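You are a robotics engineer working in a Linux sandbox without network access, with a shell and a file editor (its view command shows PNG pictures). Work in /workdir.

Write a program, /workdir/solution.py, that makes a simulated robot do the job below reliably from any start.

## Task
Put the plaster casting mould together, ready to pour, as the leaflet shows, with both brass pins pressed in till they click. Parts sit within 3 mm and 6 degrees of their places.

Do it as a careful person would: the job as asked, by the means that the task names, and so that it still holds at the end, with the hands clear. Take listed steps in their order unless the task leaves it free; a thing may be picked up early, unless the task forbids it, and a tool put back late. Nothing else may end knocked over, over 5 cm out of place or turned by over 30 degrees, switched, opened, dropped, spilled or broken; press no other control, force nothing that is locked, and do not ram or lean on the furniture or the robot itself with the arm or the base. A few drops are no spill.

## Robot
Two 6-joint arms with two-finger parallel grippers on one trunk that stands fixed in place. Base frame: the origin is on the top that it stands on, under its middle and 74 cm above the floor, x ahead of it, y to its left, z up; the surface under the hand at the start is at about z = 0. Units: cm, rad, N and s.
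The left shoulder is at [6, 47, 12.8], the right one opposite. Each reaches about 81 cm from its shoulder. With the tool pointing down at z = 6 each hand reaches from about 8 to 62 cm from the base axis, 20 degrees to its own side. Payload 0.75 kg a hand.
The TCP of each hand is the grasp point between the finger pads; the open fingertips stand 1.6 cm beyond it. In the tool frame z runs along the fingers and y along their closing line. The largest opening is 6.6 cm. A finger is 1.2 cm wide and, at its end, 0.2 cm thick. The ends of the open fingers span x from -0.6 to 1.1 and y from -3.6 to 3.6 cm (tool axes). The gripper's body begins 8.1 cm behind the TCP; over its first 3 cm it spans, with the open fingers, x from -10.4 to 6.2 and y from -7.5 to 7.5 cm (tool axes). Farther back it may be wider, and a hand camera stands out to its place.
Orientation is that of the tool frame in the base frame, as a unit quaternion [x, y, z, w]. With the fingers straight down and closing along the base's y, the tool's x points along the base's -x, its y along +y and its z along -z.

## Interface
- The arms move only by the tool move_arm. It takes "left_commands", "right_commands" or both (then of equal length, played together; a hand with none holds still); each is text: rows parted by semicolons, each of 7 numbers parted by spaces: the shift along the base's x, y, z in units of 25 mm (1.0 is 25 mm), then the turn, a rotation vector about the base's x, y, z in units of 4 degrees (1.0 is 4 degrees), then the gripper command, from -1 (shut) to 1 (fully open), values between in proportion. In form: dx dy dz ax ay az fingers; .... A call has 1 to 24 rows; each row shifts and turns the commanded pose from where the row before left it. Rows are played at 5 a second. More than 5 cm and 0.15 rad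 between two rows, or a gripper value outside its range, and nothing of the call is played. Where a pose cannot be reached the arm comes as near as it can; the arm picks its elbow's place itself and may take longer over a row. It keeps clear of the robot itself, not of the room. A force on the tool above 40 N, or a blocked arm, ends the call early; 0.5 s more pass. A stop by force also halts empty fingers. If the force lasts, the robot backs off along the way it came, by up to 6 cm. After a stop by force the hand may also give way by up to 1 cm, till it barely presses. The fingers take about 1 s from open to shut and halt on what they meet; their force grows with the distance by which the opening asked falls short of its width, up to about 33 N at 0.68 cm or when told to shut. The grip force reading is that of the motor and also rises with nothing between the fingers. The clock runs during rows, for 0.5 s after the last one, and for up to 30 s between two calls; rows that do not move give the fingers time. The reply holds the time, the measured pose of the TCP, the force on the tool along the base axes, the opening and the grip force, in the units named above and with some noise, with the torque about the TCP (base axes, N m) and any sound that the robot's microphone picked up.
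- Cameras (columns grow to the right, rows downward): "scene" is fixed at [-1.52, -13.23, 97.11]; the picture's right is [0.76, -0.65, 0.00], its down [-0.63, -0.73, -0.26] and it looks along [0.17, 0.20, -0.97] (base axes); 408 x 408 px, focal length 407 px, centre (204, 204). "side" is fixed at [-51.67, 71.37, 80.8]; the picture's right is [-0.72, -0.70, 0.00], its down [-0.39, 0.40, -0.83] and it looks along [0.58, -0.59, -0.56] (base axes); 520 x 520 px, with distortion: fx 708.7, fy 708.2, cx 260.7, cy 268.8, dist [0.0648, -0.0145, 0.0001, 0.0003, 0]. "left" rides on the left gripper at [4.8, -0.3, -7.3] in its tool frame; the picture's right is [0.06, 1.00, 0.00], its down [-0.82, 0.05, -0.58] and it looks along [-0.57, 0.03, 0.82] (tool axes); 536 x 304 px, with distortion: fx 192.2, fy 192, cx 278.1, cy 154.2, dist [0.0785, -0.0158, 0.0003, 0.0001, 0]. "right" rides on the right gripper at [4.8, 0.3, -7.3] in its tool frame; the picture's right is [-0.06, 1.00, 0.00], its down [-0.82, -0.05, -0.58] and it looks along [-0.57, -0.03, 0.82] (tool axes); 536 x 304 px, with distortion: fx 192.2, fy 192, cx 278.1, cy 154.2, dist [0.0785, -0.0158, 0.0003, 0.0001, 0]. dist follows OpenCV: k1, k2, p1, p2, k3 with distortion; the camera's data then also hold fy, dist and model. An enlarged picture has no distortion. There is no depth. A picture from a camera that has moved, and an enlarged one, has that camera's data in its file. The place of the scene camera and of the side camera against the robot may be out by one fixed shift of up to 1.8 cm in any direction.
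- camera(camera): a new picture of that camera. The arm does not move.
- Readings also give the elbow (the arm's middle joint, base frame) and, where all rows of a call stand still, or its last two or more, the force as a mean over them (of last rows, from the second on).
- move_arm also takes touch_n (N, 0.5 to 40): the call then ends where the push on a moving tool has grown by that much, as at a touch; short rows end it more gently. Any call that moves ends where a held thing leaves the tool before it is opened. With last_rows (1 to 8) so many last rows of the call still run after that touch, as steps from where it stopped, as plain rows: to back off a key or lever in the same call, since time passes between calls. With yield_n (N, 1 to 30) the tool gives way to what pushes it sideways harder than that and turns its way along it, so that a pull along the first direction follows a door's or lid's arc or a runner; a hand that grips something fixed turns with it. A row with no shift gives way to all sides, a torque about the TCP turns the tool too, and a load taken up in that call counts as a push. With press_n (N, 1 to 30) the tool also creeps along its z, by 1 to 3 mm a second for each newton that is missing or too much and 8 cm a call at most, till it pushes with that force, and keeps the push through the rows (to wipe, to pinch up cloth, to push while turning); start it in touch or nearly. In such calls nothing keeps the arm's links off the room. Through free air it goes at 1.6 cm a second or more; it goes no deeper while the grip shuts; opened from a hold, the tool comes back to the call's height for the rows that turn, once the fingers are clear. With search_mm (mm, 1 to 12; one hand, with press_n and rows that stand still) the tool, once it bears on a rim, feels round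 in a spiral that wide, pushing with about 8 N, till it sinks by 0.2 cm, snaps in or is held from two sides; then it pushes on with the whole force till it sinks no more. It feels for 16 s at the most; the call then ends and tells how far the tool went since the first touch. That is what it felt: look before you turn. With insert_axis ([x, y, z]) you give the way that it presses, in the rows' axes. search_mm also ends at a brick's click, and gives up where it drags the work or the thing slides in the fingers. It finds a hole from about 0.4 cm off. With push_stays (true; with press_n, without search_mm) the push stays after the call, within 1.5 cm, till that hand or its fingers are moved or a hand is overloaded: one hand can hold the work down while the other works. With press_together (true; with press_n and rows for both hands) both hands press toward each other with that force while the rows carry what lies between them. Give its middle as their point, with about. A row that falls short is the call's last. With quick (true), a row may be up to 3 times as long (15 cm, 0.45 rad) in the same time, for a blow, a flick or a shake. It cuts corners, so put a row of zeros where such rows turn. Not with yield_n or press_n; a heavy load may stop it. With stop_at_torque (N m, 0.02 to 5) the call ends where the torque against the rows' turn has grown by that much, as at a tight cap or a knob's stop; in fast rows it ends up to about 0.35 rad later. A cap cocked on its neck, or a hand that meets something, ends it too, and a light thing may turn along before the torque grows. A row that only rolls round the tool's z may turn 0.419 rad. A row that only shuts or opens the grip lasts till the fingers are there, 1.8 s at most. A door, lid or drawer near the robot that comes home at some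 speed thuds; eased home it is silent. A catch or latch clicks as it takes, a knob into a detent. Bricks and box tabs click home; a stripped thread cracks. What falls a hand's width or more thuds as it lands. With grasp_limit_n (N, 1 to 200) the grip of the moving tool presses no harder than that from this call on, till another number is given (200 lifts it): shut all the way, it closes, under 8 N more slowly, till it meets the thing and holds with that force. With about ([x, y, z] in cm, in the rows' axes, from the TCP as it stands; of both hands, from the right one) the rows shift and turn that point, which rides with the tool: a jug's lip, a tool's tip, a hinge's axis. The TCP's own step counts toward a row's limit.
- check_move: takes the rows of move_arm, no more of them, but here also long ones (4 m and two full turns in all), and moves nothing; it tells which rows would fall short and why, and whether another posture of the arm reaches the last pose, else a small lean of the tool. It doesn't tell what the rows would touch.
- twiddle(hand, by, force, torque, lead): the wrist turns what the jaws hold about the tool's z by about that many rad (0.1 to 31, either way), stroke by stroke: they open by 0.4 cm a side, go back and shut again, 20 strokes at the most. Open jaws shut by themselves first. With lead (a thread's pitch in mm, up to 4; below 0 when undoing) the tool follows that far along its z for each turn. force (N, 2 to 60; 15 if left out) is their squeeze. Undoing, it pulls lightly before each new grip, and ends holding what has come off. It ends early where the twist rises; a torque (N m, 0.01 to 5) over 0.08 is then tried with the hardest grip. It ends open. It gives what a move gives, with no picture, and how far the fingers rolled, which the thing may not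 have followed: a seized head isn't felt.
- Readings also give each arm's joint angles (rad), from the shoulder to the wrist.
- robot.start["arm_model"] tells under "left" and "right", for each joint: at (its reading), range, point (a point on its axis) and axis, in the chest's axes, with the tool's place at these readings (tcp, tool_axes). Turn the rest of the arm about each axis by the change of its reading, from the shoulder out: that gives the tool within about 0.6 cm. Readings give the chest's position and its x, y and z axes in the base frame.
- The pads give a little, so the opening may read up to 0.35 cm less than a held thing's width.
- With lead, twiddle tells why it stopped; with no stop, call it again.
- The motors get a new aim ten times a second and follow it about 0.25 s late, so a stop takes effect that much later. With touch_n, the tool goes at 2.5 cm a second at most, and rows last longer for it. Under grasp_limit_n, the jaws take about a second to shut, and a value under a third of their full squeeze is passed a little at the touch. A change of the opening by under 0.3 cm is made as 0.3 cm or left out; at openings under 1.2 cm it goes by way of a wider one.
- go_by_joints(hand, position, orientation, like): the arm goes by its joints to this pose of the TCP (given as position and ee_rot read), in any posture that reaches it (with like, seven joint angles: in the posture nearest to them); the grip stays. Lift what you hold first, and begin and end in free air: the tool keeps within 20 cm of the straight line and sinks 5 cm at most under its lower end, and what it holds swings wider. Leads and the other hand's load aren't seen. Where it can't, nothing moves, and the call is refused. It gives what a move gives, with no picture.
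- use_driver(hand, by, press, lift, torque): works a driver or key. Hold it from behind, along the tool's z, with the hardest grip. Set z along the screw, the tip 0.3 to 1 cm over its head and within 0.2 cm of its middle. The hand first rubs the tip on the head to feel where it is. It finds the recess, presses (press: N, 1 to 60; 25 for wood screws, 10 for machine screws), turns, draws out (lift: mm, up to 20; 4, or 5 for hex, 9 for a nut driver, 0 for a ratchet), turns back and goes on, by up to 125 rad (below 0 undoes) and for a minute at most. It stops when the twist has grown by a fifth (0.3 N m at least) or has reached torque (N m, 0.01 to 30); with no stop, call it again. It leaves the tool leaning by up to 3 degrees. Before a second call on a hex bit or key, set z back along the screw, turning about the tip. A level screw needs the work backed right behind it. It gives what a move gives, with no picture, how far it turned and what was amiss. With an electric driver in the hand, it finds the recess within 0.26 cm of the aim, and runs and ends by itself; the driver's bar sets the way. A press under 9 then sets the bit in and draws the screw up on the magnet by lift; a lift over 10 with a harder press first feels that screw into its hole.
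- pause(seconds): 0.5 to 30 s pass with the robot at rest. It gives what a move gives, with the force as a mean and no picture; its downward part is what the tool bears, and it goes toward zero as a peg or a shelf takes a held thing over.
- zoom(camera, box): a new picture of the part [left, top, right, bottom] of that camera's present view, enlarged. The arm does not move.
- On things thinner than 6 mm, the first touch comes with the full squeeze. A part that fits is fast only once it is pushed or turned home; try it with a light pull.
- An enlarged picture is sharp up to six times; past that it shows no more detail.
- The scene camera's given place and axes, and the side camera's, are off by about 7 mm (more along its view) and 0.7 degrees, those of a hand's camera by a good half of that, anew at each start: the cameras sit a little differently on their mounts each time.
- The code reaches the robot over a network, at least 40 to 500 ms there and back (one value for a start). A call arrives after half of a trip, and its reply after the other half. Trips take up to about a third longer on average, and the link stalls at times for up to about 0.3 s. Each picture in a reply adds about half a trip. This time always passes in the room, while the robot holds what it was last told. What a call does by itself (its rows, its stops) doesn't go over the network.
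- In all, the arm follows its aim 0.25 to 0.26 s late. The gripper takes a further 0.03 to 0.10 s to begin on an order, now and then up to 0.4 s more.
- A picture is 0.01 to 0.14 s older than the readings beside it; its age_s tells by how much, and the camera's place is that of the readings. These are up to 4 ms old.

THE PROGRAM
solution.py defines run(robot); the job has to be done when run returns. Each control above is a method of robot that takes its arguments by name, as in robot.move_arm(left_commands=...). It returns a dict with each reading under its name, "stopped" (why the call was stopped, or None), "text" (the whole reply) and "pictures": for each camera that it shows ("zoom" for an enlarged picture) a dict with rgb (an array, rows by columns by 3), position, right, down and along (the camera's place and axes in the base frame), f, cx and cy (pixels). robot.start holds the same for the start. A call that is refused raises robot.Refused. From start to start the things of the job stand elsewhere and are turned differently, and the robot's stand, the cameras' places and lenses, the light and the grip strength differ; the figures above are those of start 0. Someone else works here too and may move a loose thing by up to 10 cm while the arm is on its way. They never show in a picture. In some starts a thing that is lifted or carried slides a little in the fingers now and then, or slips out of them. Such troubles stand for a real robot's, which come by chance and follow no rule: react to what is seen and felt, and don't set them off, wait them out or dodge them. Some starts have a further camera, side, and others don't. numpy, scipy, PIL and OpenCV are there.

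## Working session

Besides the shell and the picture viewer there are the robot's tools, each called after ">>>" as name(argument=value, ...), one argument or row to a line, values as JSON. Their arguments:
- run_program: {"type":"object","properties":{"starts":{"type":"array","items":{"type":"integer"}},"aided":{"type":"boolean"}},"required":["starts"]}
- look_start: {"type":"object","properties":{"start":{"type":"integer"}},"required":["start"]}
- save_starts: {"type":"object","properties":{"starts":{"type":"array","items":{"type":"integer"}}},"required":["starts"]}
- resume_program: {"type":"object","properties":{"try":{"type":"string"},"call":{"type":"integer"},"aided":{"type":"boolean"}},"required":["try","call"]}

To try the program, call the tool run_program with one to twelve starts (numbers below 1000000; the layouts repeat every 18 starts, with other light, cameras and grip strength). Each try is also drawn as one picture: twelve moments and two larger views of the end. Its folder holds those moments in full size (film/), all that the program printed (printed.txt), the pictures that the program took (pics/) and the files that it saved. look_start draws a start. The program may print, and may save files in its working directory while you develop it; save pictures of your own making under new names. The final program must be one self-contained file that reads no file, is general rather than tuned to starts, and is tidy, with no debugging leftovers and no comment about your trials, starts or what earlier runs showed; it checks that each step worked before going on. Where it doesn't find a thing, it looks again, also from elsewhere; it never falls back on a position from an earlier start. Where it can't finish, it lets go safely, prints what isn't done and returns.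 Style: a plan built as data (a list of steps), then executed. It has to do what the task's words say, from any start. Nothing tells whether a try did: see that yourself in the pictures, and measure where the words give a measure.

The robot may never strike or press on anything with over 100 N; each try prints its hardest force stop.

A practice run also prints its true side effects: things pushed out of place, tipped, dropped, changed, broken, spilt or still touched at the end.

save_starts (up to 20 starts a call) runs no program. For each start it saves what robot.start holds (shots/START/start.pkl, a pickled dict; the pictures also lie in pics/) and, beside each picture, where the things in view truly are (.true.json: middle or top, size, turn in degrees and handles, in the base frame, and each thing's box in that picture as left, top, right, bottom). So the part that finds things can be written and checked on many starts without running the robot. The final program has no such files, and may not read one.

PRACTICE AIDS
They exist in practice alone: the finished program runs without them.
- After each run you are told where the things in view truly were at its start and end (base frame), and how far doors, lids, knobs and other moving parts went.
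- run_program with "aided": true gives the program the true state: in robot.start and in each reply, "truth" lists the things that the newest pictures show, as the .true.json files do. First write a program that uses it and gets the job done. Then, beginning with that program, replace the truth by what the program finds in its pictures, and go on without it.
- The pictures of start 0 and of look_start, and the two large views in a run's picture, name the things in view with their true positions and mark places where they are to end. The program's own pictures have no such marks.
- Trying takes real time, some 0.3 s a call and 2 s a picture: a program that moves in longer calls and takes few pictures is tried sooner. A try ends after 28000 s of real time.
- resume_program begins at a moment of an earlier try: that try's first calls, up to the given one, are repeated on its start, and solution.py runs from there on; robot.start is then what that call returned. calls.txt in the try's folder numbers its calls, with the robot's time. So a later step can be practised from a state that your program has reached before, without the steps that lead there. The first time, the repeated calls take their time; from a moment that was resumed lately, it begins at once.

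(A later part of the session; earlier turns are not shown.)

```bash
cd /workdir && cat src/70_*.py
```

```text
# ------------------------------------------------------------------ what the hands do

NUDGES = 0.12 * np.array([(0, 0, 0), (0, 0, 0), (1, 1, 0), (-1, -1, 0), (1, -1, 0), (-1, 1, 0)])
IN_FINGERS = [spread((0.06, 0.015, 0.06), (0.012, 0.028, 0.008)) * scale ** 2 for scale in (0.3, 1, 4, 9)]
AT_REST = [spread((0.06, 0.06, 0.08), 0.02) * scale ** 2 for scale in (1, 4, 10)]
SEATED = [spread(0.1, (0.004, 0.004, 0.03)), *AT_REST]


class Worker:
    def __init__(self, world):
        self.world = world

    def space(self, arm, without=()):
        return Space(arm, Terrain(self.world.obstacles(without)), slack=0.018 if arm.held else 0.0)

    # -------------------------------------------------------------- getting about

    def park(self, arm):
        if np.abs(arm.q - PARKED).max() > 0.2:
            arm.follow(self.space(arm).route(PARKED))

    def travel(self, arm, pose):
        for other in self.world.arms:
            if other is not arm:
                self.park(other)
        arm.follow(self.space(arm).route(arm.readings_at(pose)))

    def get_ready(self):
        """Take both arms up above all things, and aside."""
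        for arm in self.world.arms:
            arm.take_over(max(33 - arm.pose[2, 3], 1.0))
            arm.follow([np.r_[arm.q[0], PARKED[1:5], arm.q[5]], PARKED])

    def get_clear(self, arm):
        """Bring a hand out into free air and set down what it still holds."""
        if arm.held and not self.still_holds(arm):
            self.world.forget(arm.held)
            arm.held = None
        if self.space(arm).least_room(arm.q) < 2:
            ways = [Z] if arm.held else [-arm.pose[:3, 2], unit(Z - arm.pose[:3, 2]), Z]
            for pose in (shift(distance * way) @ arm.pose for distance in (4, 2) for way in ways):
                if posture_room(arm.readings_at(pose)) > -0.03:
                    arm.glide(pose, pace=0.3)
                    break
        if arm.astray:
            arm.take_over(1.0)
        if arm.held:
            self.set_down(arm)

    # -------------------------------------------------------------- looking

    def view_of(self, arm, thing, distance, earlier, along=(0, 0, 0)):
        """Take a hand to where a thing shows well, unlike from some earlier postures, and rather along an axis."""
        poses, costs = self.space(arm).viewpoints(thing.middle, distance)
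        postures = arm.readings_at(poses)
        costs += 0.2 * np.linalg.norm(postures - arm.q, axis=1)
        costs -= 14 * np.abs(unit((poses @ arm.camera.local)[:, :3, 3] - thing.middle) @ along)
        for q in earlier:
            costs += 4 * np.exp(-np.linalg.norm((postures - q) * (2, 2, 2, 1, 1, 0.7), axis=1))
        for k in np.flatnonzero(np.isfinite(costs)):
            costs[k] -= 8 * self.world.share_seen(arm.camera.lens, poses[k] @ arm.camera.local, thing)
        if np.isfinite(costs.min()):
            self.travel(arm, poses[costs.argmin()])
        earlier.append(arm.q)

    def calibrate(self, arm):
        """Learn an arm's errors by looking at the foot from postures that differ."""
        world, good = self.world, 0
        with world.belief.on_trial():
            for attempt in range(7):
                self.view_of(arm, world.foot, 28 - 2.5 * good, arm.outlooks)
                arm.set_jaws((WIDEST, 3.5, 1.5, 5.0)[attempt % 4])
                view = arm.camera.picture()
                world.observe_fingers(arm, view)
                good += bool(world.observe(arm.camera, view, world.foot, enough=0.68 - 0.01 * len(arm.outlooks)))
                if good > 1:
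                    world.review(arm.camera, view, without=[world.foot])
                if good == 4:
                    arm.calibrated = True
                    return
            raise Trouble(f"the {arm.name} hand does not make out the foot")

    def hand_views(self):
        """Pictures from the hands, first of the places that the camera overhead cannot see."""
        world, scene = self.world, self.world.fixed[0]
        spots = moved(world.board.pose, grid(np.arange(-42, 43, 1.5), np.arange(-21, 22, 1.5), [1.5]))
        spots = spots[world.obstacles()[map_cells(spots)] < 2]
        unseen = np.where(in_sight(scene.current(scene.lens), spots, world.screens(scene)), 0.05, 1.0)
        for mirage in world.mirages[-2:]:
            unseen[np.linalg.norm((spots - mirage.middle)[:, :2], axis=1) < 4] = 10
        near = np.linalg.norm(spots[:, None] - spots, axis=2) < 9
        for _ in range(10):
            spot, options = spots[np.argmax(near @ unseen)], []
            for arm in world.arms:
                poses, costs = self.space(arm).viewpoints(spot, 26)
                for pose in poses[costs < min(costs.min() + 1.5, 6)]:
                    lens = View(arm.camera.lens.rgb, pose @ arm.camera.local, arm.camera.lens.f, arm.camera.lens.centre)
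                    seen = np.linalg.norm(spots - lens.eye, axis=1) < 36
                    seen[seen] = in_sight(lens, spots[seen], [(*thing.item, 0.5) for thing in world.things
                                                              if thing.kind is not BOARD])
                    options.append((unseen @ seen, arm, pose, seen))
            unseen[np.linalg.norm(spots - spot, axis=1) < 9] *= 0.5
            if options:
                _, arm, pose, seen = max(options, key=lambda option: option[0])
                unseen[seen] *= 0.03
                self.travel(arm, pose)
                arm.set_jaws(WIDEST)
                yield arm, arm.camera.picture()

    def survey(self):
        """Bring what is known of all things up to date with the fixed cameras."""
        world = self.world
        for arm in world.arms:
            self.park(arm)
        for camera in world.fixed:
            view = camera.mosaic()
            for thing in world.review(camera, view):
                if camera is world.fixed[0]:
                    world.forget(thing)
            for kind in world.missing():
                world.find(camera, view, kind)
            if camera is world.fixed[0] and camera.white is not None:
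                world.map_cloth(camera, view)
            if not world.missing():
                break
        if {BOARD, FOOT} & set(world.missing()):
            raise Trouble("the foot on its board is not to be seen")

    def shows(self, arm, thing, earlier):
        """Whether a thing is borne out from a new side."""
        self.view_of(arm, thing, 17, earlier)
        arm.set_jaws(WIDEST)
        return self.world.refit(arm.camera, arm.camera.picture(), thing, AT_REST, shift(thing.kind.shape.centre))

    def make_sure(self, thing):
        """Look at a thing from the side till it is clear which way round it lies."""
        for arm in sorted(self.world.arms, key=lambda arm: np.linalg.norm(arm.shoulder - thing.middle)):
            earlier = []
            while thing.ambiguous and len(earlier) < 2:
                self.view_of(arm, thing, 17, earlier, along=thing.pose[:3, 1])
                arm.set_jaws(WIDEST)
                view = arm.camera.picture()
                if self.world.refit(arm.camera, view, thing, AT_REST, shift(thing.kind.shape.centre)) is False:
                    self.lose(thing)
                self.world.tell_apart(arm.camera, view, thing)
        thing.ambiguous = False

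    def lose(self, thing):
        if self.world.look([thing], self.world.fixed) == [True]:
            self.world.mirages.append(thing)
        self.world.forget(thing)
        raise Trouble(f"the {thing.kind.name} is not where it was thought to be")

    def search(self, kinds):
        """Look with the hands for things that the fixed cameras do not show."""
        world = self.world
        for arm, view in self.hand_views():
            world.review(arm.camera, view)
            known = list(world.things)
            for kind in world.missing():
                world.find(arm.camera, view, kind)
            for thing in [thing for thing in world.things if thing not in known]:
                if not self.shows(arm, thing, [arm.q]):
                    world.forget(thing)
            if not kinds & set(world.missing()):
                return

    # -------------------------------------------------------------- picking up

    def confirm(self, arm, thing):
        """Look closely at a thing that is about to be taken, and at its neighbours."""
        world, view, stand = self.world, arm.camera.picture(), arm.pose
        world.observe_fingers(arm, view)
        is_there = world.refit(arm.camera, view, thing, AT_REST, shift(thing.kind.shape.centre))
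        for other in world.review(arm.camera, view, without=[thing]):
            verdict = world.look([other], world.fixed)[0]
            if verdict is False or (verdict is None and not other.doubted):
                other.doubted = True
                raise Trouble(f"the {other.kind.name} seems to have been moved")
        if is_there is None and (is_there := self.shows(arm, thing, [arm.q])):
            self.travel(arm, stand)
        if not is_there:
            self.lose(thing)
        if moved(thing.pose, thing.kind.shape.corners)[:, 2].min() < BOARD_TOP + 1:
            world.rest(thing)

    def pick(self, transfer):
        """Take a part and lift it. Does nothing if a close look shows that the grasp has to be chosen anew."""
        thing, arm, grasp, kind = transfer.thing, transfer.arm, transfer.grasp, transfer.thing.kind
        thing.displace(transfer.variant)

        def cost():
            return self.space(arm, [thing]).rate_grasps(kind, [grasp], thing.pose)[0, 0]

        planned = cost()
        self.travel(arm, backed(thing.pose @ grasp.pose, STAND_OFF))
        arm.set_jaws(WIDEST)
        self.confirm(arm, thing)
        if cost() > planned + 1.5:
            return
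        arm.set_jaws(grasp.opening)
        arm.settle(backed(thing.pose @ grasp.pose, 2.4), within=0.15)
        if self.world.look([thing], [arm.camera]) == [False]:
            raise Trouble(f"the {kind.name} has gone from under the hand")
        arm.settle(backed(thing.pose @ grasp.pose, 1.2), within=0.09)
        way = (thing.pose @ grasp.pose - arm.pose)[:3, 3] - kind.feel_down * Z
        blocked = arm.push(unit(way), np.linalg.norm(way), limit=4) < np.linalg.norm(way) - 0.9
        if not blocked:
            arm.set_jaws(0)
        if blocked or not -0.5 < arm.width - grasp.width < 0.35:
            arm.failures.append(thing.pose @ grasp.pose)
            arm.set_jaws(max(grasp.opening, arm.width + 0.4 * (not blocked)))
            raise Trouble(f"the fingers did not get the {kind.name}")
        arm.held, arm.grasp, thing.goal, thing.match = thing, grasp, None, 1.0
        thing.ride_on(arm)
        thing.loosen(spread((0.05, 0.2, 0.05), (0.06, 0.04, 0.06)), arm.pose @ shift(TIP))
        arm.glide(raised(arm.pose, LIFT), pace=0.3)
        self.check_hold(arm, arm.camera.picture())

    @staticmethod
    def still_holds(arm):
        return arm.width > min(0.6 * arm.grasp.width, 1.5)

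    def check_hold(self, arm, view):
        """See how the part lies in the fingers, and that it is still there."""
        thing, pinch = arm.held, inverse(arm.held.local) @ shift(TIP)
        if not self.still_holds(arm) or self.world.refit(arm.camera, view, thing, IN_FINGERS, pinch,
                                                         ceiling=thing.match + 0.04) is False:
            raise Trouble(f"the {thing.kind.name} has slipped in the {arm.name} hand")

    # -------------------------------------------------------------- putting down

    @staticmethod
    def hold(arm):
        return Grasp(inverse(arm.held.local), arm.grasp.width, 0.0)

    def sight(self, arm, goal, cameras=()):
        """Look at the held part and at what is to take it."""
        world, view = self.world, arm.camera.picture()
        self.check_hold(arm, view)
        if world.observe(arm.camera, view, goal.foot) is False and world.look([goal.foot], world.fixed) != [True]:
            raise Trouble("the foot is not where it was thought to be")
        for thing in world.things:
            if thing.goal:
                world.observe(arm.camera, view, thing)
        world.look([goal.foot, *goal.bearers, arm.held], cameras)

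    def put(self, arm, goal):
        """Bring the held part over its place, lower it in, let go and see how it sits."""
        thing, step = arm.held, goal.step
        costs = self.space(arm).rate_goal(step.kind, [self.hold(arm)], goal)[..., 0]
        if not np.isfinite(costs.min()):
            raise Trouble(f"the {step.name} cannot be put in as it is held")
        drop, variant = best_index(costs)
        drop, aside = step.drops[drop], goal.pose[:3, :3] @ step.aside
        thing.displace(inverse(variants(step.kind)[variant]))

        def over(height, offset):
            return shift(height * Z + offset) @ goal.pose @ inverse(thing.local)

        def lower(limit):
            """Go down to where the part may be let go; gives the height that is left."""
            height = (thing.pose - goal.pose)[2, 3]
            return height - arm.push(-Z, height - drop + 0.5 * (drop == 0), limit, thing.local[:3, 3])

        self.travel(arm, over(step.rise, aside))
        goal.foot.may_have_moved((0.03, 0.03, 0.003), (0.0005, 0.0005, 0.004))
        self.sight(arm, goal, self.world.fixed)
        for nudge in NUDGES:
            for height, offset, within in ((0.8, 0.3 * aside, 0.12), (0.35, nudge, 0.08)):
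                arm.settle(over(step.entry + height, offset), within, thing.local[:3, 3])
                self.sight(arm, goal)
            arm.settle(over(step.entry + 0.35, nudge), 0.055, thing.local[:3, 3])
            left = lower(5)
            if left < max(drop + 0.25, step.entry - 0.35):
                break
            arm.glide(raised(arm.pose, 0.8), pace=0.2)
        else:
            raise Trouble(f"the {step.name} does not go in")
        if left > drop + 0.4:
            lower(10)
        thing.goal, thing.presses, thing.clicked = goal, 0, arm.clicked
        self.let_go(arm, goal.foot)
        self.inspect(arm, thing)

    def set_down(self, arm, stops=()):
        """Lower the held part onto the board by feel: at one of some stops, or else wherever and however it can be."""
        thing = arm.held
        for poses in (np.reshape(stops, (-1, 4, 4)), resting_places(self.world, thing),
                      resting_places(self.world, thing, rests=[(-thing.pose[2, :3], ALL_ROUND)])):
            costs = self.space(arm).rate_grasps(thing.kind, [self.hold(arm)], poses)
            if np.isfinite(costs).any():
                break
        else:
            raise Trouble(f"there is no room to set the {thing.kind.name} down")
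        place, variant, _ = best_index(costs + np.linspace(0, 1, len(costs))[:, None, None])
        tool = poses[place] @ variants(thing.kind)[variant] @ inverse(thing.local)
        self.travel(arm, raised(tool, LIFT))
        arm.settle(raised(tool, 1.8), within=0.2)
        arm.push(-Z, 3.0, limit=4)
        self.let_go(arm, None)
        thing.shunts += 1
        thing.may_have_moved(0.15, 0.04)
        self.world.rest(thing)

    def let_go(self, arm, base):
        thing, arm.held = arm.held, None
        thing.ride_on(base)
        arm.set_jaws(max(arm.grasp.opening, arm.width + 0.8))
        arm.glide(backed(arm.pose, 2), pace=0.2)
        arm.glide(backed(arm.pose, STAND_OFF - 2))

    def inspect(self, arm, thing):
        """See where a part has come to rest after the hand has left it."""
        world, foot, earlier = self.world, thing.goal.foot, []
        left_at, home = thing.local, inverse(foot.pose) @ thing.goal.pose
        for attempt in range(3):
            thing.local = home
            if attempt or world.share_seen(arm.camera.lens, arm.camera.pose, thing) < 0.45 \
                    or self.space(arm).rooms(arm.q, np.array(WIDEST))[0] < 0.5:
                thing.local = blend(home, left_at, 0.3)
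                self.view_of(arm, thing, 17, earlier)
                thing.local = home
            arm.set_jaws(WIDEST)
            view = arm.camera.picture()
            world.review(arm.camera, view, without=[thing])
            if world.refit(arm.camera, view, thing, SEATED, shift(thing.kind.shape.centre),
                           [left_at, blend(home, left_at, 0.5)]):
                if world.has_toppled(arm.camera, view, thing.kind, thing.pose, [thing]):
                    break
                world.look([foot, thing], world.fixed)
                if thing.local[2, 3] > home[2, 3] - 0.3:
                    return
        world.forget(thing)
        raise Trouble(f"the {thing.kind.name} has not stayed where it was put")

    def press(self, thing):
        """Push a part home from above with the shut fingertips, and draw it into place if it slides."""
        world, goal = self.world, thing.goal
        top = Z * thing.kind.shape.corners[:, 2].max()
        turns = np.array([turn(Z * heading) @ turn((roll, pitch, 0)) @ DOWN for heading, roll, pitch in
                          grid(np.arange(0, 360, 15), np.arange(-15, 16, 5), np.arange(-35, 36, 5)) * DEG])
        touches = TIP + np.outer(np.clip(-turns[:, 2, 0] * 4, -0.4, 0.4), X)
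        tools = np.array([shift(moved(thing.pose, top)) @ tool @ shift(-touch) for tool, touch in zip(turns, touches)])
        travel = max((thing.pose - goal.pose)[2, 3], 0.0)
        costs = np.array([self.space(arm, [thing]).rate([(raised(tools, up), 0.0) for up in (0, -travel, 1.5, 3.5)])
                          + 0.15 * np.linalg.norm(arm.readings_at(tools) - arm.q, axis=1)
                          for arm in world.arms]) + 25 * (1 + turns[:, 2, 2])
        thing.presses += 1
        if not np.isfinite(costs.min()):
            raise Trouble(f"no hand can press on the {thing.kind.name}")
        hand, k = best_index(costs)
        arm = world.arms[hand]

        def over(height):
            return shift(moved(thing.pose, top) + height * Z) @ turns[k] @ shift(-touches[k])

        self.travel(arm, over(3.5))
        arm.set_jaws(4.0)
        world.look([goal.foot, thing], [arm.camera])
        arm.set_jaws(0)
        arm.settle(over(0.4), within=0.08, point=touches[k])
        if arm.push(-Z, travel + 1.1, goal.step.press, touches[k]) > travel + 1.0 and not arm.clicked:
            world.forget(thing)
            raise Trouble(f"the fingertips did not meet the {thing.kind.name}")
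        thing.clicked |= arm.clicked
        if goal.step.slides:
            way = (moved(goal.pose, top) - moved(thing.pose, top)) * (1, 1, 0)
            arm.push(unit(way), np.linalg.norm(way), 7, touches[k], bearing=5)
        arm.glide(raised(arm.pose, 1.0), pace=0.2)
        arm.glide(over(3.5))
        self.inspect(arm, thing)
```

```bash
cd /workdir && cat src/80_*.py; cat build.sh; cat devlog.py 2>/dev/null || ls
```

```text
# ------------------------------------------------------------------ the job

def on_foot(x, y, z, heading=0.0):
    return turn(Z * heading) @ shift(x, y, FOOT_TOP + z)


PIN_FIT = dict(entry=1.4, drops=(0.5, 0.85), press=33, clicks=True)
HALF_FIT = dict(entry=2.6, aside=(1.0, 0, 0))
CLAMP_FIT = dict(entry=3.25, drops=(0.0, 0.8, 1.6, 2.4), aside=(0, 0.4, 0), rests_on=HALF, press=15,
                 slides=True)

PLAN = [
    Step("first pin", PIN, on_foot(PIN_SPACING, 0, -1.4), **PIN_FIT),
    Step("second pin", PIN, on_foot(PIN_SPACING, 0, -1.4, np.pi), **PIN_FIT),
    Step("first half", HALF, on_foot(0, 0, 0), **HALF_FIT),
    Step("second half", HALF, on_foot(0, 0, 0, np.pi), **HALF_FIT),
    Step("first clamp", CLAMP, on_foot(0, 5.15, 1.75), **CLAMP_FIT),
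    Step("second clamp", CLAMP, on_foot(0, 5.15, 1.75, np.pi), **CLAMP_FIT),
    Step("collar", COLLAR, on_foot(0, 0, 9.55), entry=0.65, rests_on=HALF),
    Step("funnel", FUNNEL, on_foot(0, 0, 10.75), entry=2.0, rests_on=COLLAR),
]

ALLOWED = np.array([0.3, 6 * DEG])
AIMED_AT, PUT_UP_WITH = 0.7, 1.4        # shares of what is allowed: at first, and where nothing more can be done
MOST_MOVES, MOST_TRIES, MOST_REPEATS = 70, 4, 6


def misfit(kind, pose, place):
    """How far a part's middle is from where it belongs, and by how much it is turned."""
    distance = np.linalg.norm(moved(pose, kind.shape.centre) - moved(place, kind.shape.centre))
    twins = pose @ np.array(kind.twins)
    if kind.is_round:
        return np.array([distance, angle_between(twins[:, :3, 2], place[:3, 2]).min()])
    return np.array([distance, np.linalg.norm(rotvec_of(inverse(place) @ twins), axis=1).min()])


class Job:
    def __init__(self, robot, plan):
        self.robot, self.plan = robot, plan
        self.world = World(robot, [(step.kind, step.place) for step in plan])
        self.worker = Worker(self.world)
        self.tries, self.shares = dict.fromkeys(plan, 0), dict.fromkeys(plan, AIMED_AT)

    def fitted(self, step):
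        return next((thing for thing in self.world.things if thing.goal and thing.goal.step is step), None)

    def goal(self, step):
        return Goal(step, self.world.foot, [thing for thing in self.world.all_of(step.rests_on) if thing.goal])

    def is_built_on(self, step):
        return not step.slides and any(self.fitted(later) for later in self.plan[self.plan.index(step):]
                                       if later.kind is not step.kind)

    def is_done(self, step, share):
        """Whether a step's part sits right, to within a share of what is allowed."""
        thing = self.fitted(step)
        if thing is None or (step.clicks and not thing.clicked and thing.presses < 2):
            return False
        return bool(np.all(misfit(step.kind, thing.local, step.place) < share * ALLOWED))

    def left_to_do(self):
        return [step for step in self.plan if not self.is_done(step, self.shares[step])]

    def take_stock(self):
        """Free the hands, find all things anew, and see which of them are in their places."""
        world, worker = self.world, self.worker
        for arm in world.arms:
            worker.get_clear(arm)
        worker.survey()
        for arm in world.arms[::-1]:
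            if not arm.calibrated:
                worker.calibrate(arm)
        if set(world.missing()) & set(PARTS):
            worker.search(set(world.missing()) & set(PARTS))
        for step in self.plan:
            for thing in world.all_of(step.kind):
                near = np.all(misfit(step.kind, thing.pose, world.foot.pose @ step.place) < ALLOWED)
                if near and not thing.goal and not self.fitted(step):
                    thing.displace(min(variants(step.kind),
                                       key=lambda variant: gap(thing.pose @ variant, world.foot.pose @ step.place)[1]))
                    thing.goal = self.goal(step)
                    thing.ride_on(world.foot)

    def bring(self, step):
        """Carry a loose part to a step's place, or to where it can be taken better."""
        world, worker, goal = self.world, self.worker, self.goal(step)
        loose = [thing for thing in world.all_of(step.kind) if not thing.goal]
        in_the_way = [thing for thing in loose if np.linalg.norm((thing.pose - goal.pose)[:2, 3]) < thing.kind.shape.radius]
        if not loose:
            raise Trouble(f"the {step.name} is not to be found")
        for thing in loose:
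            worker.make_sure(thing)
        transfer = plan_move(world, in_the_way or loose, goal)
        if not np.isfinite(transfer.cost):
            raise Trouble(f"no way was found to bring the {step.name}")
        worker.pick(transfer)
        if transfer.arm.held and not len(transfer.stops):
            self.tries[step], self.shares[step] = self.tries[step] + 1, AIMED_AT
            worker.put(transfer.arm, goal)
        elif transfer.arm.held:
            worker.set_down(transfer.arm, transfer.stops)

    def can_press(self, step, thing):
        offset = (thing.pose - thing.goal.pose)[:3, 3]
        near = np.linalg.norm(offset[:2]) < (0.7 if step.slides else 0.4)
        return (step.press and near and misfit(step.kind, thing.local, step.place)[1] < 12 * DEG
                and (step.clicks or step.slides or offset[2] > 0.15) and thing.presses < (4 if step.clicks else 3))

    def can_redo(self, step, thing):
        if thing.clicked or self.tries[step] >= (2 if self.is_done(step, 0.9) else MOST_TRIES):
            return False
        return np.isfinite(plan_delivery(self.world, [thing], thing.goal).cost)

    def advance(self, step):
        """Make one move toward getting a step done."""
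        thing = self.fitted(step)
        if thing is None:
            self.bring(step)
        elif not self.is_built_on(step) and self.can_press(step, thing):
            self.worker.press(thing)
        elif not self.is_built_on(step) and self.can_redo(step, thing):
            thing.goal = None
            thing.ride_on(None)
        elif self.shares[step] < PUT_UP_WITH:
            self.shares[step] = PUT_UP_WITH
        else:
            raise GiveUp(f"the {step.name} cannot be made to sit right")

    def carry_out(self):
        """Work through the plan in its order, taking stock after any trouble and before calling it done."""
        self.worker.get_ready()
        up_to_date, troubles = False, []
        for _ in range(MOST_MOVES):
            try:
                if not up_to_date or not self.left_to_do():
                    self.take_stock()
                    up_to_date = True
                    if not self.left_to_do():
                        return
                self.advance(self.left_to_do()[0])
            except (Trouble, self.robot.Refused) as trouble:
                troubles.append(str(trouble))
                if troubles.count(troubles[-1]) > MOST_REPEATS:
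                    raise GiveUp(trouble) from trouble
                print(f"Looking afresh, since {trouble}")
                up_to_date = False

    def withdraw(self):
        """Leave nothing in the hands, and the hands clear of everything."""
        for arm in self.world.arms:
            try:
                self.worker.get_clear(arm)
                self.worker.park(arm)
            except (Trouble, self.robot.Refused) as trouble:
                print(f"The {arm.name} arm stays where it is: {trouble}")


def run(robot):
    job = Job(robot, PLAN)
    try:
        job.carry_out()
    except (GiveUp, Trouble, robot.Refused) as reason:
        print(f"Giving up: {reason}")
    job.withdraw()
    left = [step.name for step in PLAN if not job.is_done(step, 1.0)]
    print(f"Not done: {', '.join(left)}" if left else "The mould is together and ready to pour.")
#!/bin/sh
# sh build.sh [final]
cd /workdir
if [ "$1" = final ]; then cat src/*.py > solution.py; else cat src/*.py devlog.py > solution.py; fi
python3 -c "import ast;ast.parse(open('solution.py').read())" && wc -l solution.py


# ================================================================== practice logging (not in the final program)
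import time as _time, pickle as _pickle, traceback as _tb, os as _os
np.set_printoptions(precision=2, suppress=True, linewidth=200)
_LOG = open("log.txt", "w"); _S = dict(n=0, t=0.0, img=0, depth=0, w=None, truth={}); _REC = []
def _log(*a):
    print(f"{_S['n']:4d} {_S['t']:6.1f} " + "  " * _S['depth'] + " ".join(str(x) for x in a), file=_LOG, flush=True)
def _short(a):
    if isinstance(a, Thing): return f"{a.kind.name}@{np.round(a.middle, 1)}"
    if isinstance(a, (Arm, Camera, Kind)) or type(a).__name__ == "Step": return a.name
    if isinstance(a, Transfer):
        return f"T({_short(a.thing)} cost {a.cost:.1f} {a.arm.name} lean {np.degrees(np.arccos(-a.grasp.pose[2, 2])):.0f} w{a.grasp.width} {'stop ' + _short(a.stops[0]) if len(a.stops) else ''})"
    if isinstance(a, Goal): return f"G({np.round(a.pose[:3, 3], 2)})"
    if isinstance(a, np.ndarray) and a.shape == (4, 4): return f"P({np.round(a[:3, 3], 1)} z{np.round(a[:3, 2], 2)} x{np.round(a[:3, 0], 2)})"
    if isinstance(a, np.ndarray) and a.ndim == 3: return f"{len(a)} poses"
    if isinstance(a, set): a = list(a)
    if isinstance(a, View): return "view"
    if isinstance(a, float): return f"{a:.2f}"
    if isinstance(a, (list, tuple)): return "[" + ",".join(_short(x) for x in a) + "]"
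    return str(a)
def _dump():
    w = _S['w']
    _pickle.dump(dict(things=[(t.kind.name, t.pose, t.goal and t.goal.step.name, t.parent.name if t.parent in w.arms else None) for t in w.things], cloth=w.heaps().astype(np.float16),
        arms=[(a.q, a.offsets, a.width, a.grasp and a.grasp.width, a.camera.local) for a in w.arms]), open(f"world{_S['n']:04d}.pkl", "wb"))
def _true(thing):
    T = _S['truth']; f = T.get("foot"); c = [t for t in T.get(thing.kind.name, []) if np.linalg.norm(np.array(t["centre"]) - thing.middle) < 6]
    if not f or not c: return ""
    t = min(c, key=lambda t: np.linalg.norm(np.array(t["centre"]) - f[0]["centre"] - thing.middle + _S['w'].foot.middle))
    d = _S['w'].foot.pose[:3, :3].T @ (np.array(t["centre"]) - f[0]["centre"]) + (0, 0, 1.4) - moved(thing.goal.step.place, thing.kind.shape.centre)
    return f"TRUE {np.round(10 * d)} t{t['tilt']} footerr {np.round(10 * (_S['w'].foot.middle - f[0]['centre']))}"
def _trace(cls, name):
    f = getattr(cls, name)
    def g(self, *a, **k):
        _log(">", name, *map(_short, a)); _S['depth'] += 1
        try: r = f(self, *a, **k)
        except Trouble as e:
            if not getattr(e, "told", 0): _log("TROUBLE", e); e.told = 1; _dump(); _S.setdefault("troubles", []).append(f"{_S['n']}:{e}")
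            raise
        finally: _S['depth'] -= 1
        if r is not None: _log("<", name, _short(r))
        if name == "take_stock": _dump()
        if name == "inspect": _log("SITS", a[1].goal.step.name, np.round(10 * (moved(a[1].local, a[1].kind.shape.centre) - moved(a[1].goal.step.place, a[1].kind.shape.centre)), 1), f"{np.degrees(misfit(a[1].kind, a[1].local, a[1].goal.step.place)[1]):.1f}deg", _true(a[1]))
        return r
    setattr(cls, name, g)
for _c, _ns in ((Worker, "travel calibrate survey search pick put press inspect let_go get_clear set_down make_sure"), (Job, "advance take_stock"), (World, "forget")):
    for _n in _ns.split():
        if hasattr(_c, _n): _trace(_c, _n)
def _overlay(view, items, old, screens, text, name):
    c = np.vstack([moved(p, s.corners) for s, p in items]); px = view.project(c)
    lo, hi = np.clip(px.min(0), 0, view.size), np.clip(px.max(0), 0, view.size); m = 0.3 * (hi - lo).max() + 15
    k = 420 / min((hi - lo).max() + 2 * m, view.size.max()); v = view.cut(lo - m, hi + m, k)
    im = np.ascontiguousarray(v.rgb[..., ::-1]); im = np.clip(im * (190 / max(np.percentile(im, 97), 60)), 0, 255).astype(np.uint8)
    for it, col, r in ((old, (0, 0, 255), 8), (items, (0, 255, 0), 12)):
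        for p in expected_edges(v, it, screens).pixels: cv2.circle(im, (int(p[0] * 16), int(p[1] * 16)), r, col, -1, cv2.LINE_AA, 4)
    cv2.putText(im, text, (3, 14), 0, 0.45, (0, 255, 255), 1, cv2.LINE_AA)
    _S['img'] += 1; cv2.imwrite(f"o{_S['img']:04d}_{name}.jpg", im, [cv2.IMWRITE_JPEG_QUALITY, 88])
_align, _observe, _ofing, _adopt, _identify = World.align, World.observe, World.observe_fingers, World.adopt, identify
def _al(self, camera, view, node, items, screens, detail):
    r = _align(self, camera, view, node, items, screens, detail); _S['al'] = (r, items, screens, view.pose); return r
def _ob(self, camera, view, thing, *a, **k):
    _S['al'] = None; r = _observe(self, camera, view, thing, *a, **k)
    if _S['al'] and _S['al'][0][0] is not None:
        (motion, news), items, screens, view.pose = _S['al']; q, seen = quality(view, thing.kind, motion @ items[0][1], screens)
        text = f"{camera.name} {thing.kind.name} {r} q{q:.2f} seen{seen:.2f} d{news[2] @ np.linalg.solve(news[1], news[2]):.0f}"
        if seen > 0.15 and (thing.kind is not BOARD or not camera.parent):
            _overlay(view, [(s, motion @ p) for s, p in items], items, screens, f"{_S['img'] + 1} c{_S['n']} " + text, thing.kind.name)
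        _log(f"o{_S['img']}", text, "mm", np.round(news[2][:3] * 10, 1), "deg", np.round(np.degrees(news[2][3:]), 1), "sd", np.round(np.sqrt(np.diag(news[3]))[:3] * 10, 1))
    return r
def _of(self, arm, view):
    _ofing(self, arm, view); (motion, news), items, screens, view.pose = _S['al']; new = [(s, motion @ p) for s, p in items]
    text = f"fingers {agreement(view, new)[0]:.2f} w{arm.width:.2f}"; _overlay(view, new, items, screens, f"{_S['img'] + 1} " + text, "fingers")
    _log(f"o{_S['img']}", text, np.round(news[2][:3] * 10, 1), "offsets", np.round(arm.offsets * 1000))
def _ad(self, *a):
    t = _adopt(self, *a); _log("adopt", _short(t), f"tilt {np.degrees(np.arccos(t.pose[2, 2])):.0f}"); return t
_tell, _topple = World.tell_apart, World.has_toppled
def _te(self, camera, view, thing):
    z = thing.pose[:3, 2]; _tell(self, camera, view, thing); _log("tell_apart", camera.name, _short(thing), z, "->", thing.pose[:3, 2], "ambiguous" * int(thing.ambiguous))
def _to(self, *a):
    r = _topple(self, *a)
    if r: _log("TOPPLED", a[2].name)
    return r
World.tell_apart, World.has_toppled = _te, _to
def identify(views, kind, spot, *a):
    r = _identify(views, kind, spot, *a); _log("identify", kind.name, np.round(spot, 1), f"{r[0]:.2f}"); return r
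World.align, World.observe, World.observe_fingers, World.adopt = _al, _ob, _of, _ad
_settle, _follow, _set_jaws, _init = Arm.settle, Arm.follow, Arm.set_jaws, World.__init__
def _se(self, pose, within, point=TIP, **k):
    n = _S['n']; _settle(self, pose, within, point, **k)
    _log(f"settle {_S['n'] - n} calls miss mm", np.round(10 * (moved(self.pose, point) - moved(pose, point)), 1), f"{np.degrees(gap(pose, self.pose)[1]):.1f}deg")
_push, _send = Arm.push, Arm.send
def _pu(self, way, depth, limit, point=TIP, **k):
    T = _S['truth']
    if self.held and limit == 5 and T.get("foot") and T.get(self.held.kind.name):
        h = self.held; t = min(T[h.kind.name], key=lambda t: np.linalg.norm(t["centre"] - h.middle))
        e = 10 * (np.array(t["centre"]) - T["foot"][0]["centre"] - h.middle + _S['w'].foot.middle); ray = unit(h.middle - self.camera.pose[:3, 3])
        _log("HELD", h.kind.name, self.name, "true-believed", np.round(e, 1), "ray", ray, "closing", self.pose[:3, 1], f"tilt {t['tilt']} vs {np.degrees(np.arccos(h.pose[2, 2])):.1f}", "axis", h.pose[:3, 2])
    _S['push'] = (moved(self.pose, point), point, []); r = _push(self, way, depth, limit, point, **k)
    _log(f"push {depth:.2f} lim {limit} -> {r:.2f}", "CLICK" * self.clicked, " ".join(_S['push'][2])); _S['push'] = None; return r
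def _sn(self, *a, **k):
    _send(self, *a, **k)
    if _S.get('push'):
        p0, point, out = _S['push']; d = 10 * (moved(self.pose, point) - p0); out.append("%.0f,%.0f,%.1f|%.0f,%.0f,%.0f" % (*d, *self.force))
def _sj(self, opening, **k):
    _set_jaws(self, opening, **k); _log(f"jaws {opening:.2f} -> {self.width}")
def _in(self, *a): _init(self, *a); _S['w'] = self
Arm.settle, Arm.push, Arm.send, Arm.set_jaws, World.__init__ = _se, _pu, _sn, _sj, _in
class _Tap:
    def __init__(s, robot): s.r, s.start, s.Refused = robot, robot.start, robot.Refused; s.keep("start", {}, robot.start)
    def keep(s, name, k, r):
        r = dict(r); r["pictures"] = {c: {**p, "rgb": cv2.imencode(".png", p["rgb"])[1]} for c, p in r.get("pictures", {}).items()}; _REC.append((name, k, r))
    def __getattr__(s, name):
        def call(**k):
            r = getattr(s.r, name)(**k); _S['n'] += 1; _S['t'] = r.get("time", _S['t']); s.keep(name, k, r)
            T = r.get("truth") or []; T = T["things"] if isinstance(T, dict) else T
            for nm in {t["name"].split()[-1] for t in T}: _S['truth'][nm] = [t for t in T if t["name"].split()[-1] == nm]
            if "left_ft_force" in r: _S['F'] = {h: np.round(r.get(h + "_mean force", r[h + "_ft_force"]), 0) for h in ("left", "right")}
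            odd = [l for l in r["text"].splitlines() if name not in ("camera", "zoom") and not l.startswith(("time", "left", "right", "chest", "stops so far", "truth"))]
            if odd: _log("TEXT", " | ".join(odd)[:300])
            return r
        return call
_run = run
def run(robot):
    t0 = _time.process_time()
    try: _run(_Tap(robot))
    except Exception: _log(_tb.format_exc()); print(_tb.format_exc()[-250:])
    finally:
        _pickle.dump(_REC, open("rec.pkl", "wb")); w = _S['w']
        for t in w.things: _log("END", _short(t), np.round(t.local[:3, 3], 2) if t.parent else "")
        print(f"cpu {_time.process_time() - t0:.0f}")
```

```bash
cd /workdir && ls; ls runs | tail -15; cat st.sh lg2.sh sm.sh sub.py; cat t26.py; grep -h HELD runs/020_*/log.txt | head -5
```

```text
build.sh
dev.py
devlog.py
e1.py
ex1.py
ex2.py
ex3.py
ex4.py
ex5.py
ex6.py
exlib.py
geo.py
geo2.py
geo3.py
geo4.py
geo5.py
kin.py
lg.sh
lg2.sh
mk.sh
p2.sh
pics
rec.py
replay.py
runs
sh.py
shots
sim.py
sm.sh
solution.py
src
st.sh
start0
sub.py
t1.py
t10.py
t11.py
t12.py
t13.py
t14.py
t15.py
t2.py
t20.py
t21.py
t22.py
t23.py
t24.py
t25.py
t26.py
t27.py
t3.py
t4.py
t5.py
t6.py
t7.py
t8.py
t9.py
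w
019_start4
019_start5
019_start9
020_start109
020_start111
020_start113
020_start114
020_start115
020_start116
020_start117
020_start119
020_start120
020_start121
020_start123
020_start124
#!/bin/sh
# story of one try: sh st.sh 020_start113 [from] [to]
awk -v a=${2:-0} -v b=${3:-99999} '$1>=a && $1<=b' runs/$1/log.txt | grep "> pick\|> put\|> press\|> set_down\|TROUBLE\|SITS\|TOPPLED\|adopt\|> forget\|> search\|TEXT.*\(thud\|crack\)\|tell_apart${X:+\\|$X}" | sed 's/  */ /g; s/\[ /[/g; s/> pick T//; s/ z\[.*//; s/ footerr.*//; s/^ *\([0-9]*\) [0-9.]* /\1 /; s/was stopped: stopped in row//; s/; the commanded.*//; s/(the readings.*//' | cut -c1-${W:-105}
#!/bin/sh
awk -v a=$2 -v b=$3 '$1>=a && $1<=b' runs/$1/log.txt | grep -v "None\|> park${4:+\\|$4}" | sed 's/  */ /g; s/\[ /[/g; s/ sd \[.*//; s/^ *\([0-9]*\) [0-9.]* /\1 /' | cut -c1-${W:-230}
#!/bin/sh
# sh sm.sh RUNPREFIX : summary of each try
for d in runs/$1*; do echo "== $d $(tail -1 $d/log.txt | cut -c1-12)"; grep "TOPPLED\|TROUBLE\|SITS\|Error\|TEXT.*\(stop\|thud\|crack\|left the\)" $d/log.txt | grep -v "${2:-zzzz}" | sed 's/  */ /g; s/\[ /[/g; s/\. / /g; s/\.\]/]/g; s/SITS //; s/ footerr.*//; s/^ *\([0-9]*\) [0-9.]* /\1 /' | cut -c1-${W:-110}; done
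def sub(f,a,b,n=1):
    f='/workdir/'+f if '/' in f or f.endswith('.py') else [x for x in __import__('glob').glob('/workdir/src/*.py') if f in x][0]
    s=open(f).read(); assert a in s,(f,a); open(f,'w').write(s.replace(a,b) if n==0 else s.replace(a,b,n))
def between(f,a,b,new):
    f=[x for x in __import__('glob').glob('/workdir/src/*.py') if f in x][0]
    s=open(f).read(); i=s.index(a); j=s.index(b,i) if b else len(s); open(f,'w').write(s[:i]+new+s[j:])
import glob,re,sys,collections
R=collections.defaultdict(list)
for d in sorted(sum((glob.glob(f'runs/{a}*') for a in sys.argv[1:]),[])):
    step=None; cur=None
    for l in open(d+'/log.txt'):
        if '> advance' in l: step=l.split()[-1]
        if '> put' in l: cur=[]; R[step].append((d.split('start')[1],cur))
        if '> let_go' in l or 'TROUBLE' in l: cur=None
        m=re.search(r'push (\S+) lim 5 -> (\S+)',l)
        if m and cur is not None: cur.append(float(m[2]))
for k,v in R.items(): print(k,len(v),' '.join(f"{s}:{len(c)}" + (str(c[:3]).replace(' ','') if len(c)>1 else '') for s,c in v if len(c)!=1))
  82  188.9     HELD pin left true-believed [-0.2 -0.1  0. ] ray [-0.7  -0.71  0.13] closing [ 0.71 -0.71  0.01] tilt 0 vs 0.1 axis [-0.  0.  1.]
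 185  362.8     HELD pin right true-believed [0.1 0.2 0.1] ray [-0.25 -0.12 -0.96] closing [-0.25  0.97  0.01] tilt 180 vs 0.3 axis [ 0. -0.  1.]
 261  479.7     HELD half right true-believed [ 0.9  1.2 -0.8] ray [ 0.05  0.99 -0.1 ] closing [-1.   -0.01  0.  ] tilt 0 vs 0.3 axis [-0.   -0.01  1.  ]
 344  626.7     HELD half right true-believed [-0.3  0.5 -0.6] ray [-0.05 -0.2  -0.98] closing [1.   0.01 0.  ] tilt 0 vs 0.2 axis [-0.  0.  1.]
 444  797.9     HELD clamp left true-believed [-0.   1.5  0.8] ray [-0.75 -0.   -0.66] closing [ 0.   -1.   -0.01] tilt 2 vs 0.4 axis [-0.01  0.    1.  ]
```

```bash
cd /workdir && cat sim.py; cat t24.py; cat replay.py; cat dev.py
```

```text
"""Offline planner simulation: perfect sight and execution, with some noise.  python3 sim.py [seed=N] [v] layouts..."""
from dev import *
import dev,time,types
KINDS={k.name:k for k in WANTED}
VERB='v' in sys.argv; SEED=int(([a[5:] for a in sys.argv if a.startswith('seed=')] or [0])[0])
class Refused(Exception): pass
def load(n):
    if str(n).endswith('.pkl'):
        d=pickle.load(open(n,'rb')); start=pickle.load(open('w/world25.pkl','rb'))[2]
        return [(k,p) for k,p,g,h in d['things']],d['cloth'].astype(np.float32),start
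    return pickle.load(open(f'w/world{n}.pkl','rb'))
def why(sp,tool,g,rise):
    P=np.array([backed(tool,b) for b in (0,1.5,3,5)]+[raised(tool,u) for u in (rise/2,rise)]); q=sp.arm.readings_at(P)
    f,b=sp.rooms(q,np.array([g.opening]*4+[g.width]*2)); r=np.minimum(q-JOINT_RANGE[:,0],JOINT_RANGE[:,1]-q).min(0)
    return f"(tilt{np.degrees(np.arccos(-tool[2,2])):.0f} f{f.min():.2f}@{f.argmin()} b{b.min():.1f} q{r.argmin()+1}:{r.min():.2f} s{strain(q).max():.1f})"
def simulate(n,seed):
    things,cloth,start=load(n); rng=np.random.default_rng([seed,n if isinstance(n,int) else 0]); robot=types.SimpleNamespace(start=start,Refused=Refused)
    job=Job(robot,PLAN); w=job.world; w.heaps=lambda:cloth; OUT=[]
    jit=shift(rng.normal(0,1.0,3)*(1,1,0)) if seed else np.eye(4)
    for k,p in things: w.things.append(w.belief.add(Thing(KINDS[k],jit@p),spread(.1,.01)))
    w.arms[0].calibrated=True
    if 'scatter' in sys.argv:
        parts=[t for t in w.things if t.kind in PARTS]; w.things=[t for t in w.things if t.kind not in PARTS]
        for kind in (HALF,HALF,FUNNEL,COLLAR,CLAMP,CLAMP,PIN,PIN):
            rests={HALF:kind.rests[:1],COLLAR:kind.rests[:1],FUNNEL:kind.rests[:2],CLAMP:kind.rests[:3],PIN:kind.rests[:1]}[kind]
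            H=w.obstacles(); lying=list(resting_poses(kind,[rests[rng.integers(len(rests))]],5*DEG))
            while True:
                p=shift(moved(w.board.pose,rng.uniform((-38,-16,0),(38,18,0))))@lying[rng.integers(len(lying))]; p[2,3]-=moved(p,kind.shape.corners)[:,2].min()
                pts=moved(p,np.vstack([kind.shape.corners,kind.shape.points,kind.shape.inner])); h=H[map_cells(np.vstack([pts+d for d in (.3*X,-.3*X,.3*Y,-.3*Y)]))]
                if np.ptp(h)<.1 and h.max()<1.4: break
            w.things.append(w.belief.add(Thing(kind,raised(p,h.max())),spread(.1,.01)))
    if len(w.all_of(PIN))<2 and str(n)=='24': w.things.append(w.belief.add(Thing(PIN,shift(35.4,-14,.6)@turn(Z*rng.uniform(0,3))@turn(Y*np.pi/2)@shift(0,0,-2)),spread(.1,.01)))
    for a in w.arms:
        a.camera.local=frame(np.c_[unit((0,1,0)),unit((-.82,0,-.575)),unit((-.575,0,.82))],(4.8,0,-7.3)); a.calibrated=True; a.q=a.aim=PARKED
        if seed: a.offsets=rng.normal(0,1,6)*np.array([.008,.008,.008,.03,.03,.03])
    def follow(self,corners,pace=1): self.q=self.aim=np.array(corners[-1])
    def push(self,way,depth,limit,point=TIP,bearing=0):
        if limit>10 and not self.held: depth-=.7
        if self.held and way[2]==-1:
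            low=moved(self.held.pose,self.held.kind.shape.corners)[:,2].min()
            if limit==4: depth=min(depth,low-BOARD_TOP)
            else:
                g=S['goal']; depth=min(depth,(self.held.pose-g.pose)[2,3])
        self.q=self.aim=self.readings_at(shift(depth*way)@self.pose); self.clicked=limit>20; return depth
    def jaws(self,o): self.width=self.held.kind and self.grasp.width if self.held else S.get('w',0) if o==0 else min(o,WIDEST)
    def settle(self,pose,within,point=TIP): self.glide(pose)
    S={}; Arm.follow,Arm.push,Arm.set_jaws,Arm.settle=follow,push,jaws,settle; Arm.take_over=lambda s,r:None
    Camera.picture=lambda s:None
    World.observe=lambda *a,**k:True; World.review=lambda *a,**k:[]; World.observe_fingers=lambda *a:None; World.look=lambda s,t,c:[True]*len(t)
    World.has_toppled=lambda *a:False; Worker.make_sure=lambda *a:None
    def refit(self,camera,view,thing,leeways,at,guesses=(),ceiling=1):
        if leeways is IN_FINGERS and seed and S.pop('fresh',0):
            thing.local=shift(TIP)@twisted(rng.normal(0,1,6)*np.array([.08,.05,.1,.015,.04,.015]),np.zeros(3))@shift(-TIP)@thing.local
        return True
    World.refit=refit
    Worker.survey=lambda s:[s.park(a) for a in w.arms]; Worker.search=lambda *a:None; Worker.get_ready=lambda s:None
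    def pick(self,t,*a,**k):
        S['w']=t.grasp.width; S['fresh']=1
        OUT.append(f"{t.thing.kind.name[:2]}:{t.arm.name[0]}{np.degrees(np.arccos(-t.grasp.pose[2,2])):.0f}w{t.grasp.width:.0f}c{t.cost:.1f}{'>' if len(t.stops) else ''}")
        if VERB: OUT.append(why(self.space(t.arm,[t.thing]),t.thing.pose@t.variant@t.grasp.pose,t.grasp,LIFT))
        return PICK(self,t,*a,**k)
    def put(self,arm,goal):
        S['goal']=goal
        if VERB:
            c=self.space(arm).rate_goal(goal.step.kind,[self.hold(arm)],goal)[...,0]; d,v=best_index(c); d=goal.step.drops[d]
            OUT.append(f'put d{d} '+why(self.space(arm),raised(goal.pose,d)@variants(goal.step.kind)[v]@self.hold(arm).pose,arm.grasp,goal.step.rise-d)+'\n   ')
        return PUT(self,arm,goal)
    Worker.pick,Worker.put=pick,put
    dev.print=lambda *a:(m:="["+" ".join(map(str,a)).replace("Looking afresh, since ","")+"]") in OUT[-1:] or OUT.append(m)
    t0=time.time()
    try: job.carry_out()
    except (GiveUp,Trouble) as e: OUT.append(f'GIVEUP')
    if 'brief' in sys.argv: OUT=[o for o in OUT if o[0] in '[G' or float(o.split('c')[-1].strip('>'))>(16 if o[-1]=='>' else 7)]+[f'n={sum(o[2]==":" for o in OUT)}']
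    for st in job.left_to_do()[:1]: OUT+=[f"{t.kind.name} {t.middle} z{t.pose[:3,2]} x{t.pose[:3,0]}" for t in w.all_of(st.kind) if not t.goal]
    print(n,f'({n%18 if isinstance(n,int) else ""}) s{seed} {time.time()-t0:.0f}s',' '.join(OUT),flush=True)
    return job
PICK,PUT=Worker.pick,Worker.put
if __name__=='__main__':
    for a in sys.argv[1:]:
        if a.isdigit() or a.endswith('.pkl'): simulate(int(a) if a.isdigit() else a,SEED)
from dev import *
import sim,types
things,cloth,start=sim.load(sys.argv[1]); d=pickle.load(open(sys.argv[1],'rb'))
job=Job(types.SimpleNamespace(start=start,Refused=Exception),PLAN); w=job.world; w.heaps=lambda:cloth
for k,p in things: w.things.append(w.belief.add(Thing(sim.KINDS[k],p),spread(.1,.01)))
for a,(q,o,*_) in zip(w.arms,d['arms']): a.calibrated=True; a.q=q; a.offsets=o
print([(t.kind.name,t.middle) for t in w.all_of(sim.KINDS[sys.argv[2]])])
t=w.all_of(sim.KINDS[sys.argv[2]])[int(sys.argv[3]) if len(sys.argv)>3 else 0]; T=Terrain(w.obstacles([t]))
for a in w.arms:
    sp=Space(a,T); V=variants(t.kind)
    for g in t.kind.grasps[:int((sys.argv+[99])[4]):2]:
        tools=t.pose@V@g.pose; tools=np.r_[tools,tools@HALF_TURN]; q=a.readings_at(tools); k=posture_room(q).argmax()
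        print(a.name,f'{np.degrees(np.arccos(-g.pose[2,2])):.0f} w{g.width}',sim.why(sp,tools[k],g,LIFT),q[k])
"""Replay a recorded try with the program that made it; keep every observation.  python3 replay.py w/sol019.py 019_start12 ..."""
import sys,glob,pickle,os,cv2,numpy as np
src=open(sys.argv[1]).read().split("# ================================================================== practice logging")[0]
exec(compile(src,'sol','exec'))
class End(BaseException): pass
class Refused(Exception): pass
class R:
    def __init__(s,rec): s.rec,s.n,s.Refused=rec,0,Refused; s.start=s.get(0)
    def get(s,i):
        r=dict(s.rec[i][2]); r['pictures']={c:{**p,'rgb':cv2.imdecode(p['rgb'],1)} for c,p in r['pictures'].items()}; return r
    def __getattr__(s,name):
        def call(**k):
            s.n+=1
            if s.n>=len(s.rec) or s.rec[s.n][0]!=name: raise End()
            return s.get(s.n)
        return call
OBS=World.observe
for run_ in sys.argv[2:]:
    d=glob.glob(f'runs/{run_}')[0]; robot=R(pickle.load(open(d+'/rec.pkl','rb'))); out=[]
    def ob(self,camera,view,thing,*a,**k):
        r=OBS(self,camera,view,thing,*a,**k)
        if thing.kind in PARTS and r is not None:
            v=camera.current(view); f=sys._getframe(1); st=[]
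            while f: st.append(f.f_code.co_name); f=f.f_back
            if 'review' not in st:
                px=v.project(moved(thing.pose,thing.kind.shape.corners)); m=3*v.pixels_per_cm(thing.middle); v=v.cut(px.min(0)-m,px.max(0)+m)
                names={id(k.shape):k.name for k in WANTED}|{id(BOARD.tinted):'holders',id(FINGERS[0]):'f0',id(FINGERS[1]):'f1',id(PALM):'palm',id(LINK):'link',id(POLE):'pole'}
                out.append(dict(n=robot.n,cam=camera.name,kind=thing.kind.name,id=thing.slot.start,r=r,pose=thing.pose,stack=st[:6],view=(v.rgb,v.pose,v.f,v.centre,v.white),screens=[(names[id(s)],p,m) for s,p,m in self.screens(camera,[thing])]))
        return r
    World.observe=ob
    try: run(robot)
    except End: pass
    print(run_,robot.n,len(robot.rec),len(out),flush=True); pickle.dump(out,open(f'w/obs/{run_}.pkl','wb'))
import glob,pickle,sys,os
for _f in sorted(glob.glob('/workdir/src/*.py')): exec(compile(open(_f).read(),_f,'exec'))
np.set_printoptions(precision=2,suppress=True,linewidth=200)
def draw(view,items,screens=(),col=(0,255,0),im=None,k=1):
    if im is None:
        im=np.ascontiguousarray(view.rgb[...,::-1]); im=np.clip(im*(150/np.percentile(im,90)),0,255).astype(np.uint8)
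        if k!=1: im=cv2.resize(im,None,fx=k,fy=k,interpolation=cv2.INTER_CUBIC)
    if items:
        e=expected_edges(view,items,screens)
        for p in (e.pixels+.5)*k-.5: cv2.circle(im,(int(p[0]*16),int(p[1]*16)),10,col,-1,cv2.LINE_AA,4)
    return im
def sheet(ims,path,cols=4,size=400):
    out=[]
    for im in ims:
        s=size/max(im.shape[:2]); im=cv2.resize(im,None,fx=s,fy=s,interpolation=cv2.INTER_AREA if s<1 else cv2.INTER_CUBIC); out.append(im)
    h=max(i.shape[0] for i in out); w=max(i.shape[1] for i in out)
    S=np.zeros((h*((len(out)+cols-1)//cols),w*cols,3),np.uint8)
    for k,im in enumerate(out): S[k//cols*h:k//cols*h+im.shape[0],k%cols*w:k%cols*w+im.shape[1]]=im
    cv2.imwrite(path,S)
def dataset():
    for d in sorted(glob.glob('/workdir/runs/00[78]_*')): yield d,pickle.load(open(d+'/log.pkl','rb'))
def align2d(view,items,cm=3.0,res=10):
    c=moved(items[0][1],items[0][0].centre); s=res/view.pixels_per_cm(c); v=view.cut((0,0),view.size,s); r=int(cm*res)
    maps=np.pad(heading_maps(v),((0,0),(r,r),(r,r))); e=expected_edges(v,items); e.pixels=e.pixels+r
    sc=slide(maps,e,r); i,j=np.unravel_index(sc.argmax(),sc.shape)
    return shift(view.pose[:3,:2]@np.array([j-r,i-r])/res),sc.max()
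```

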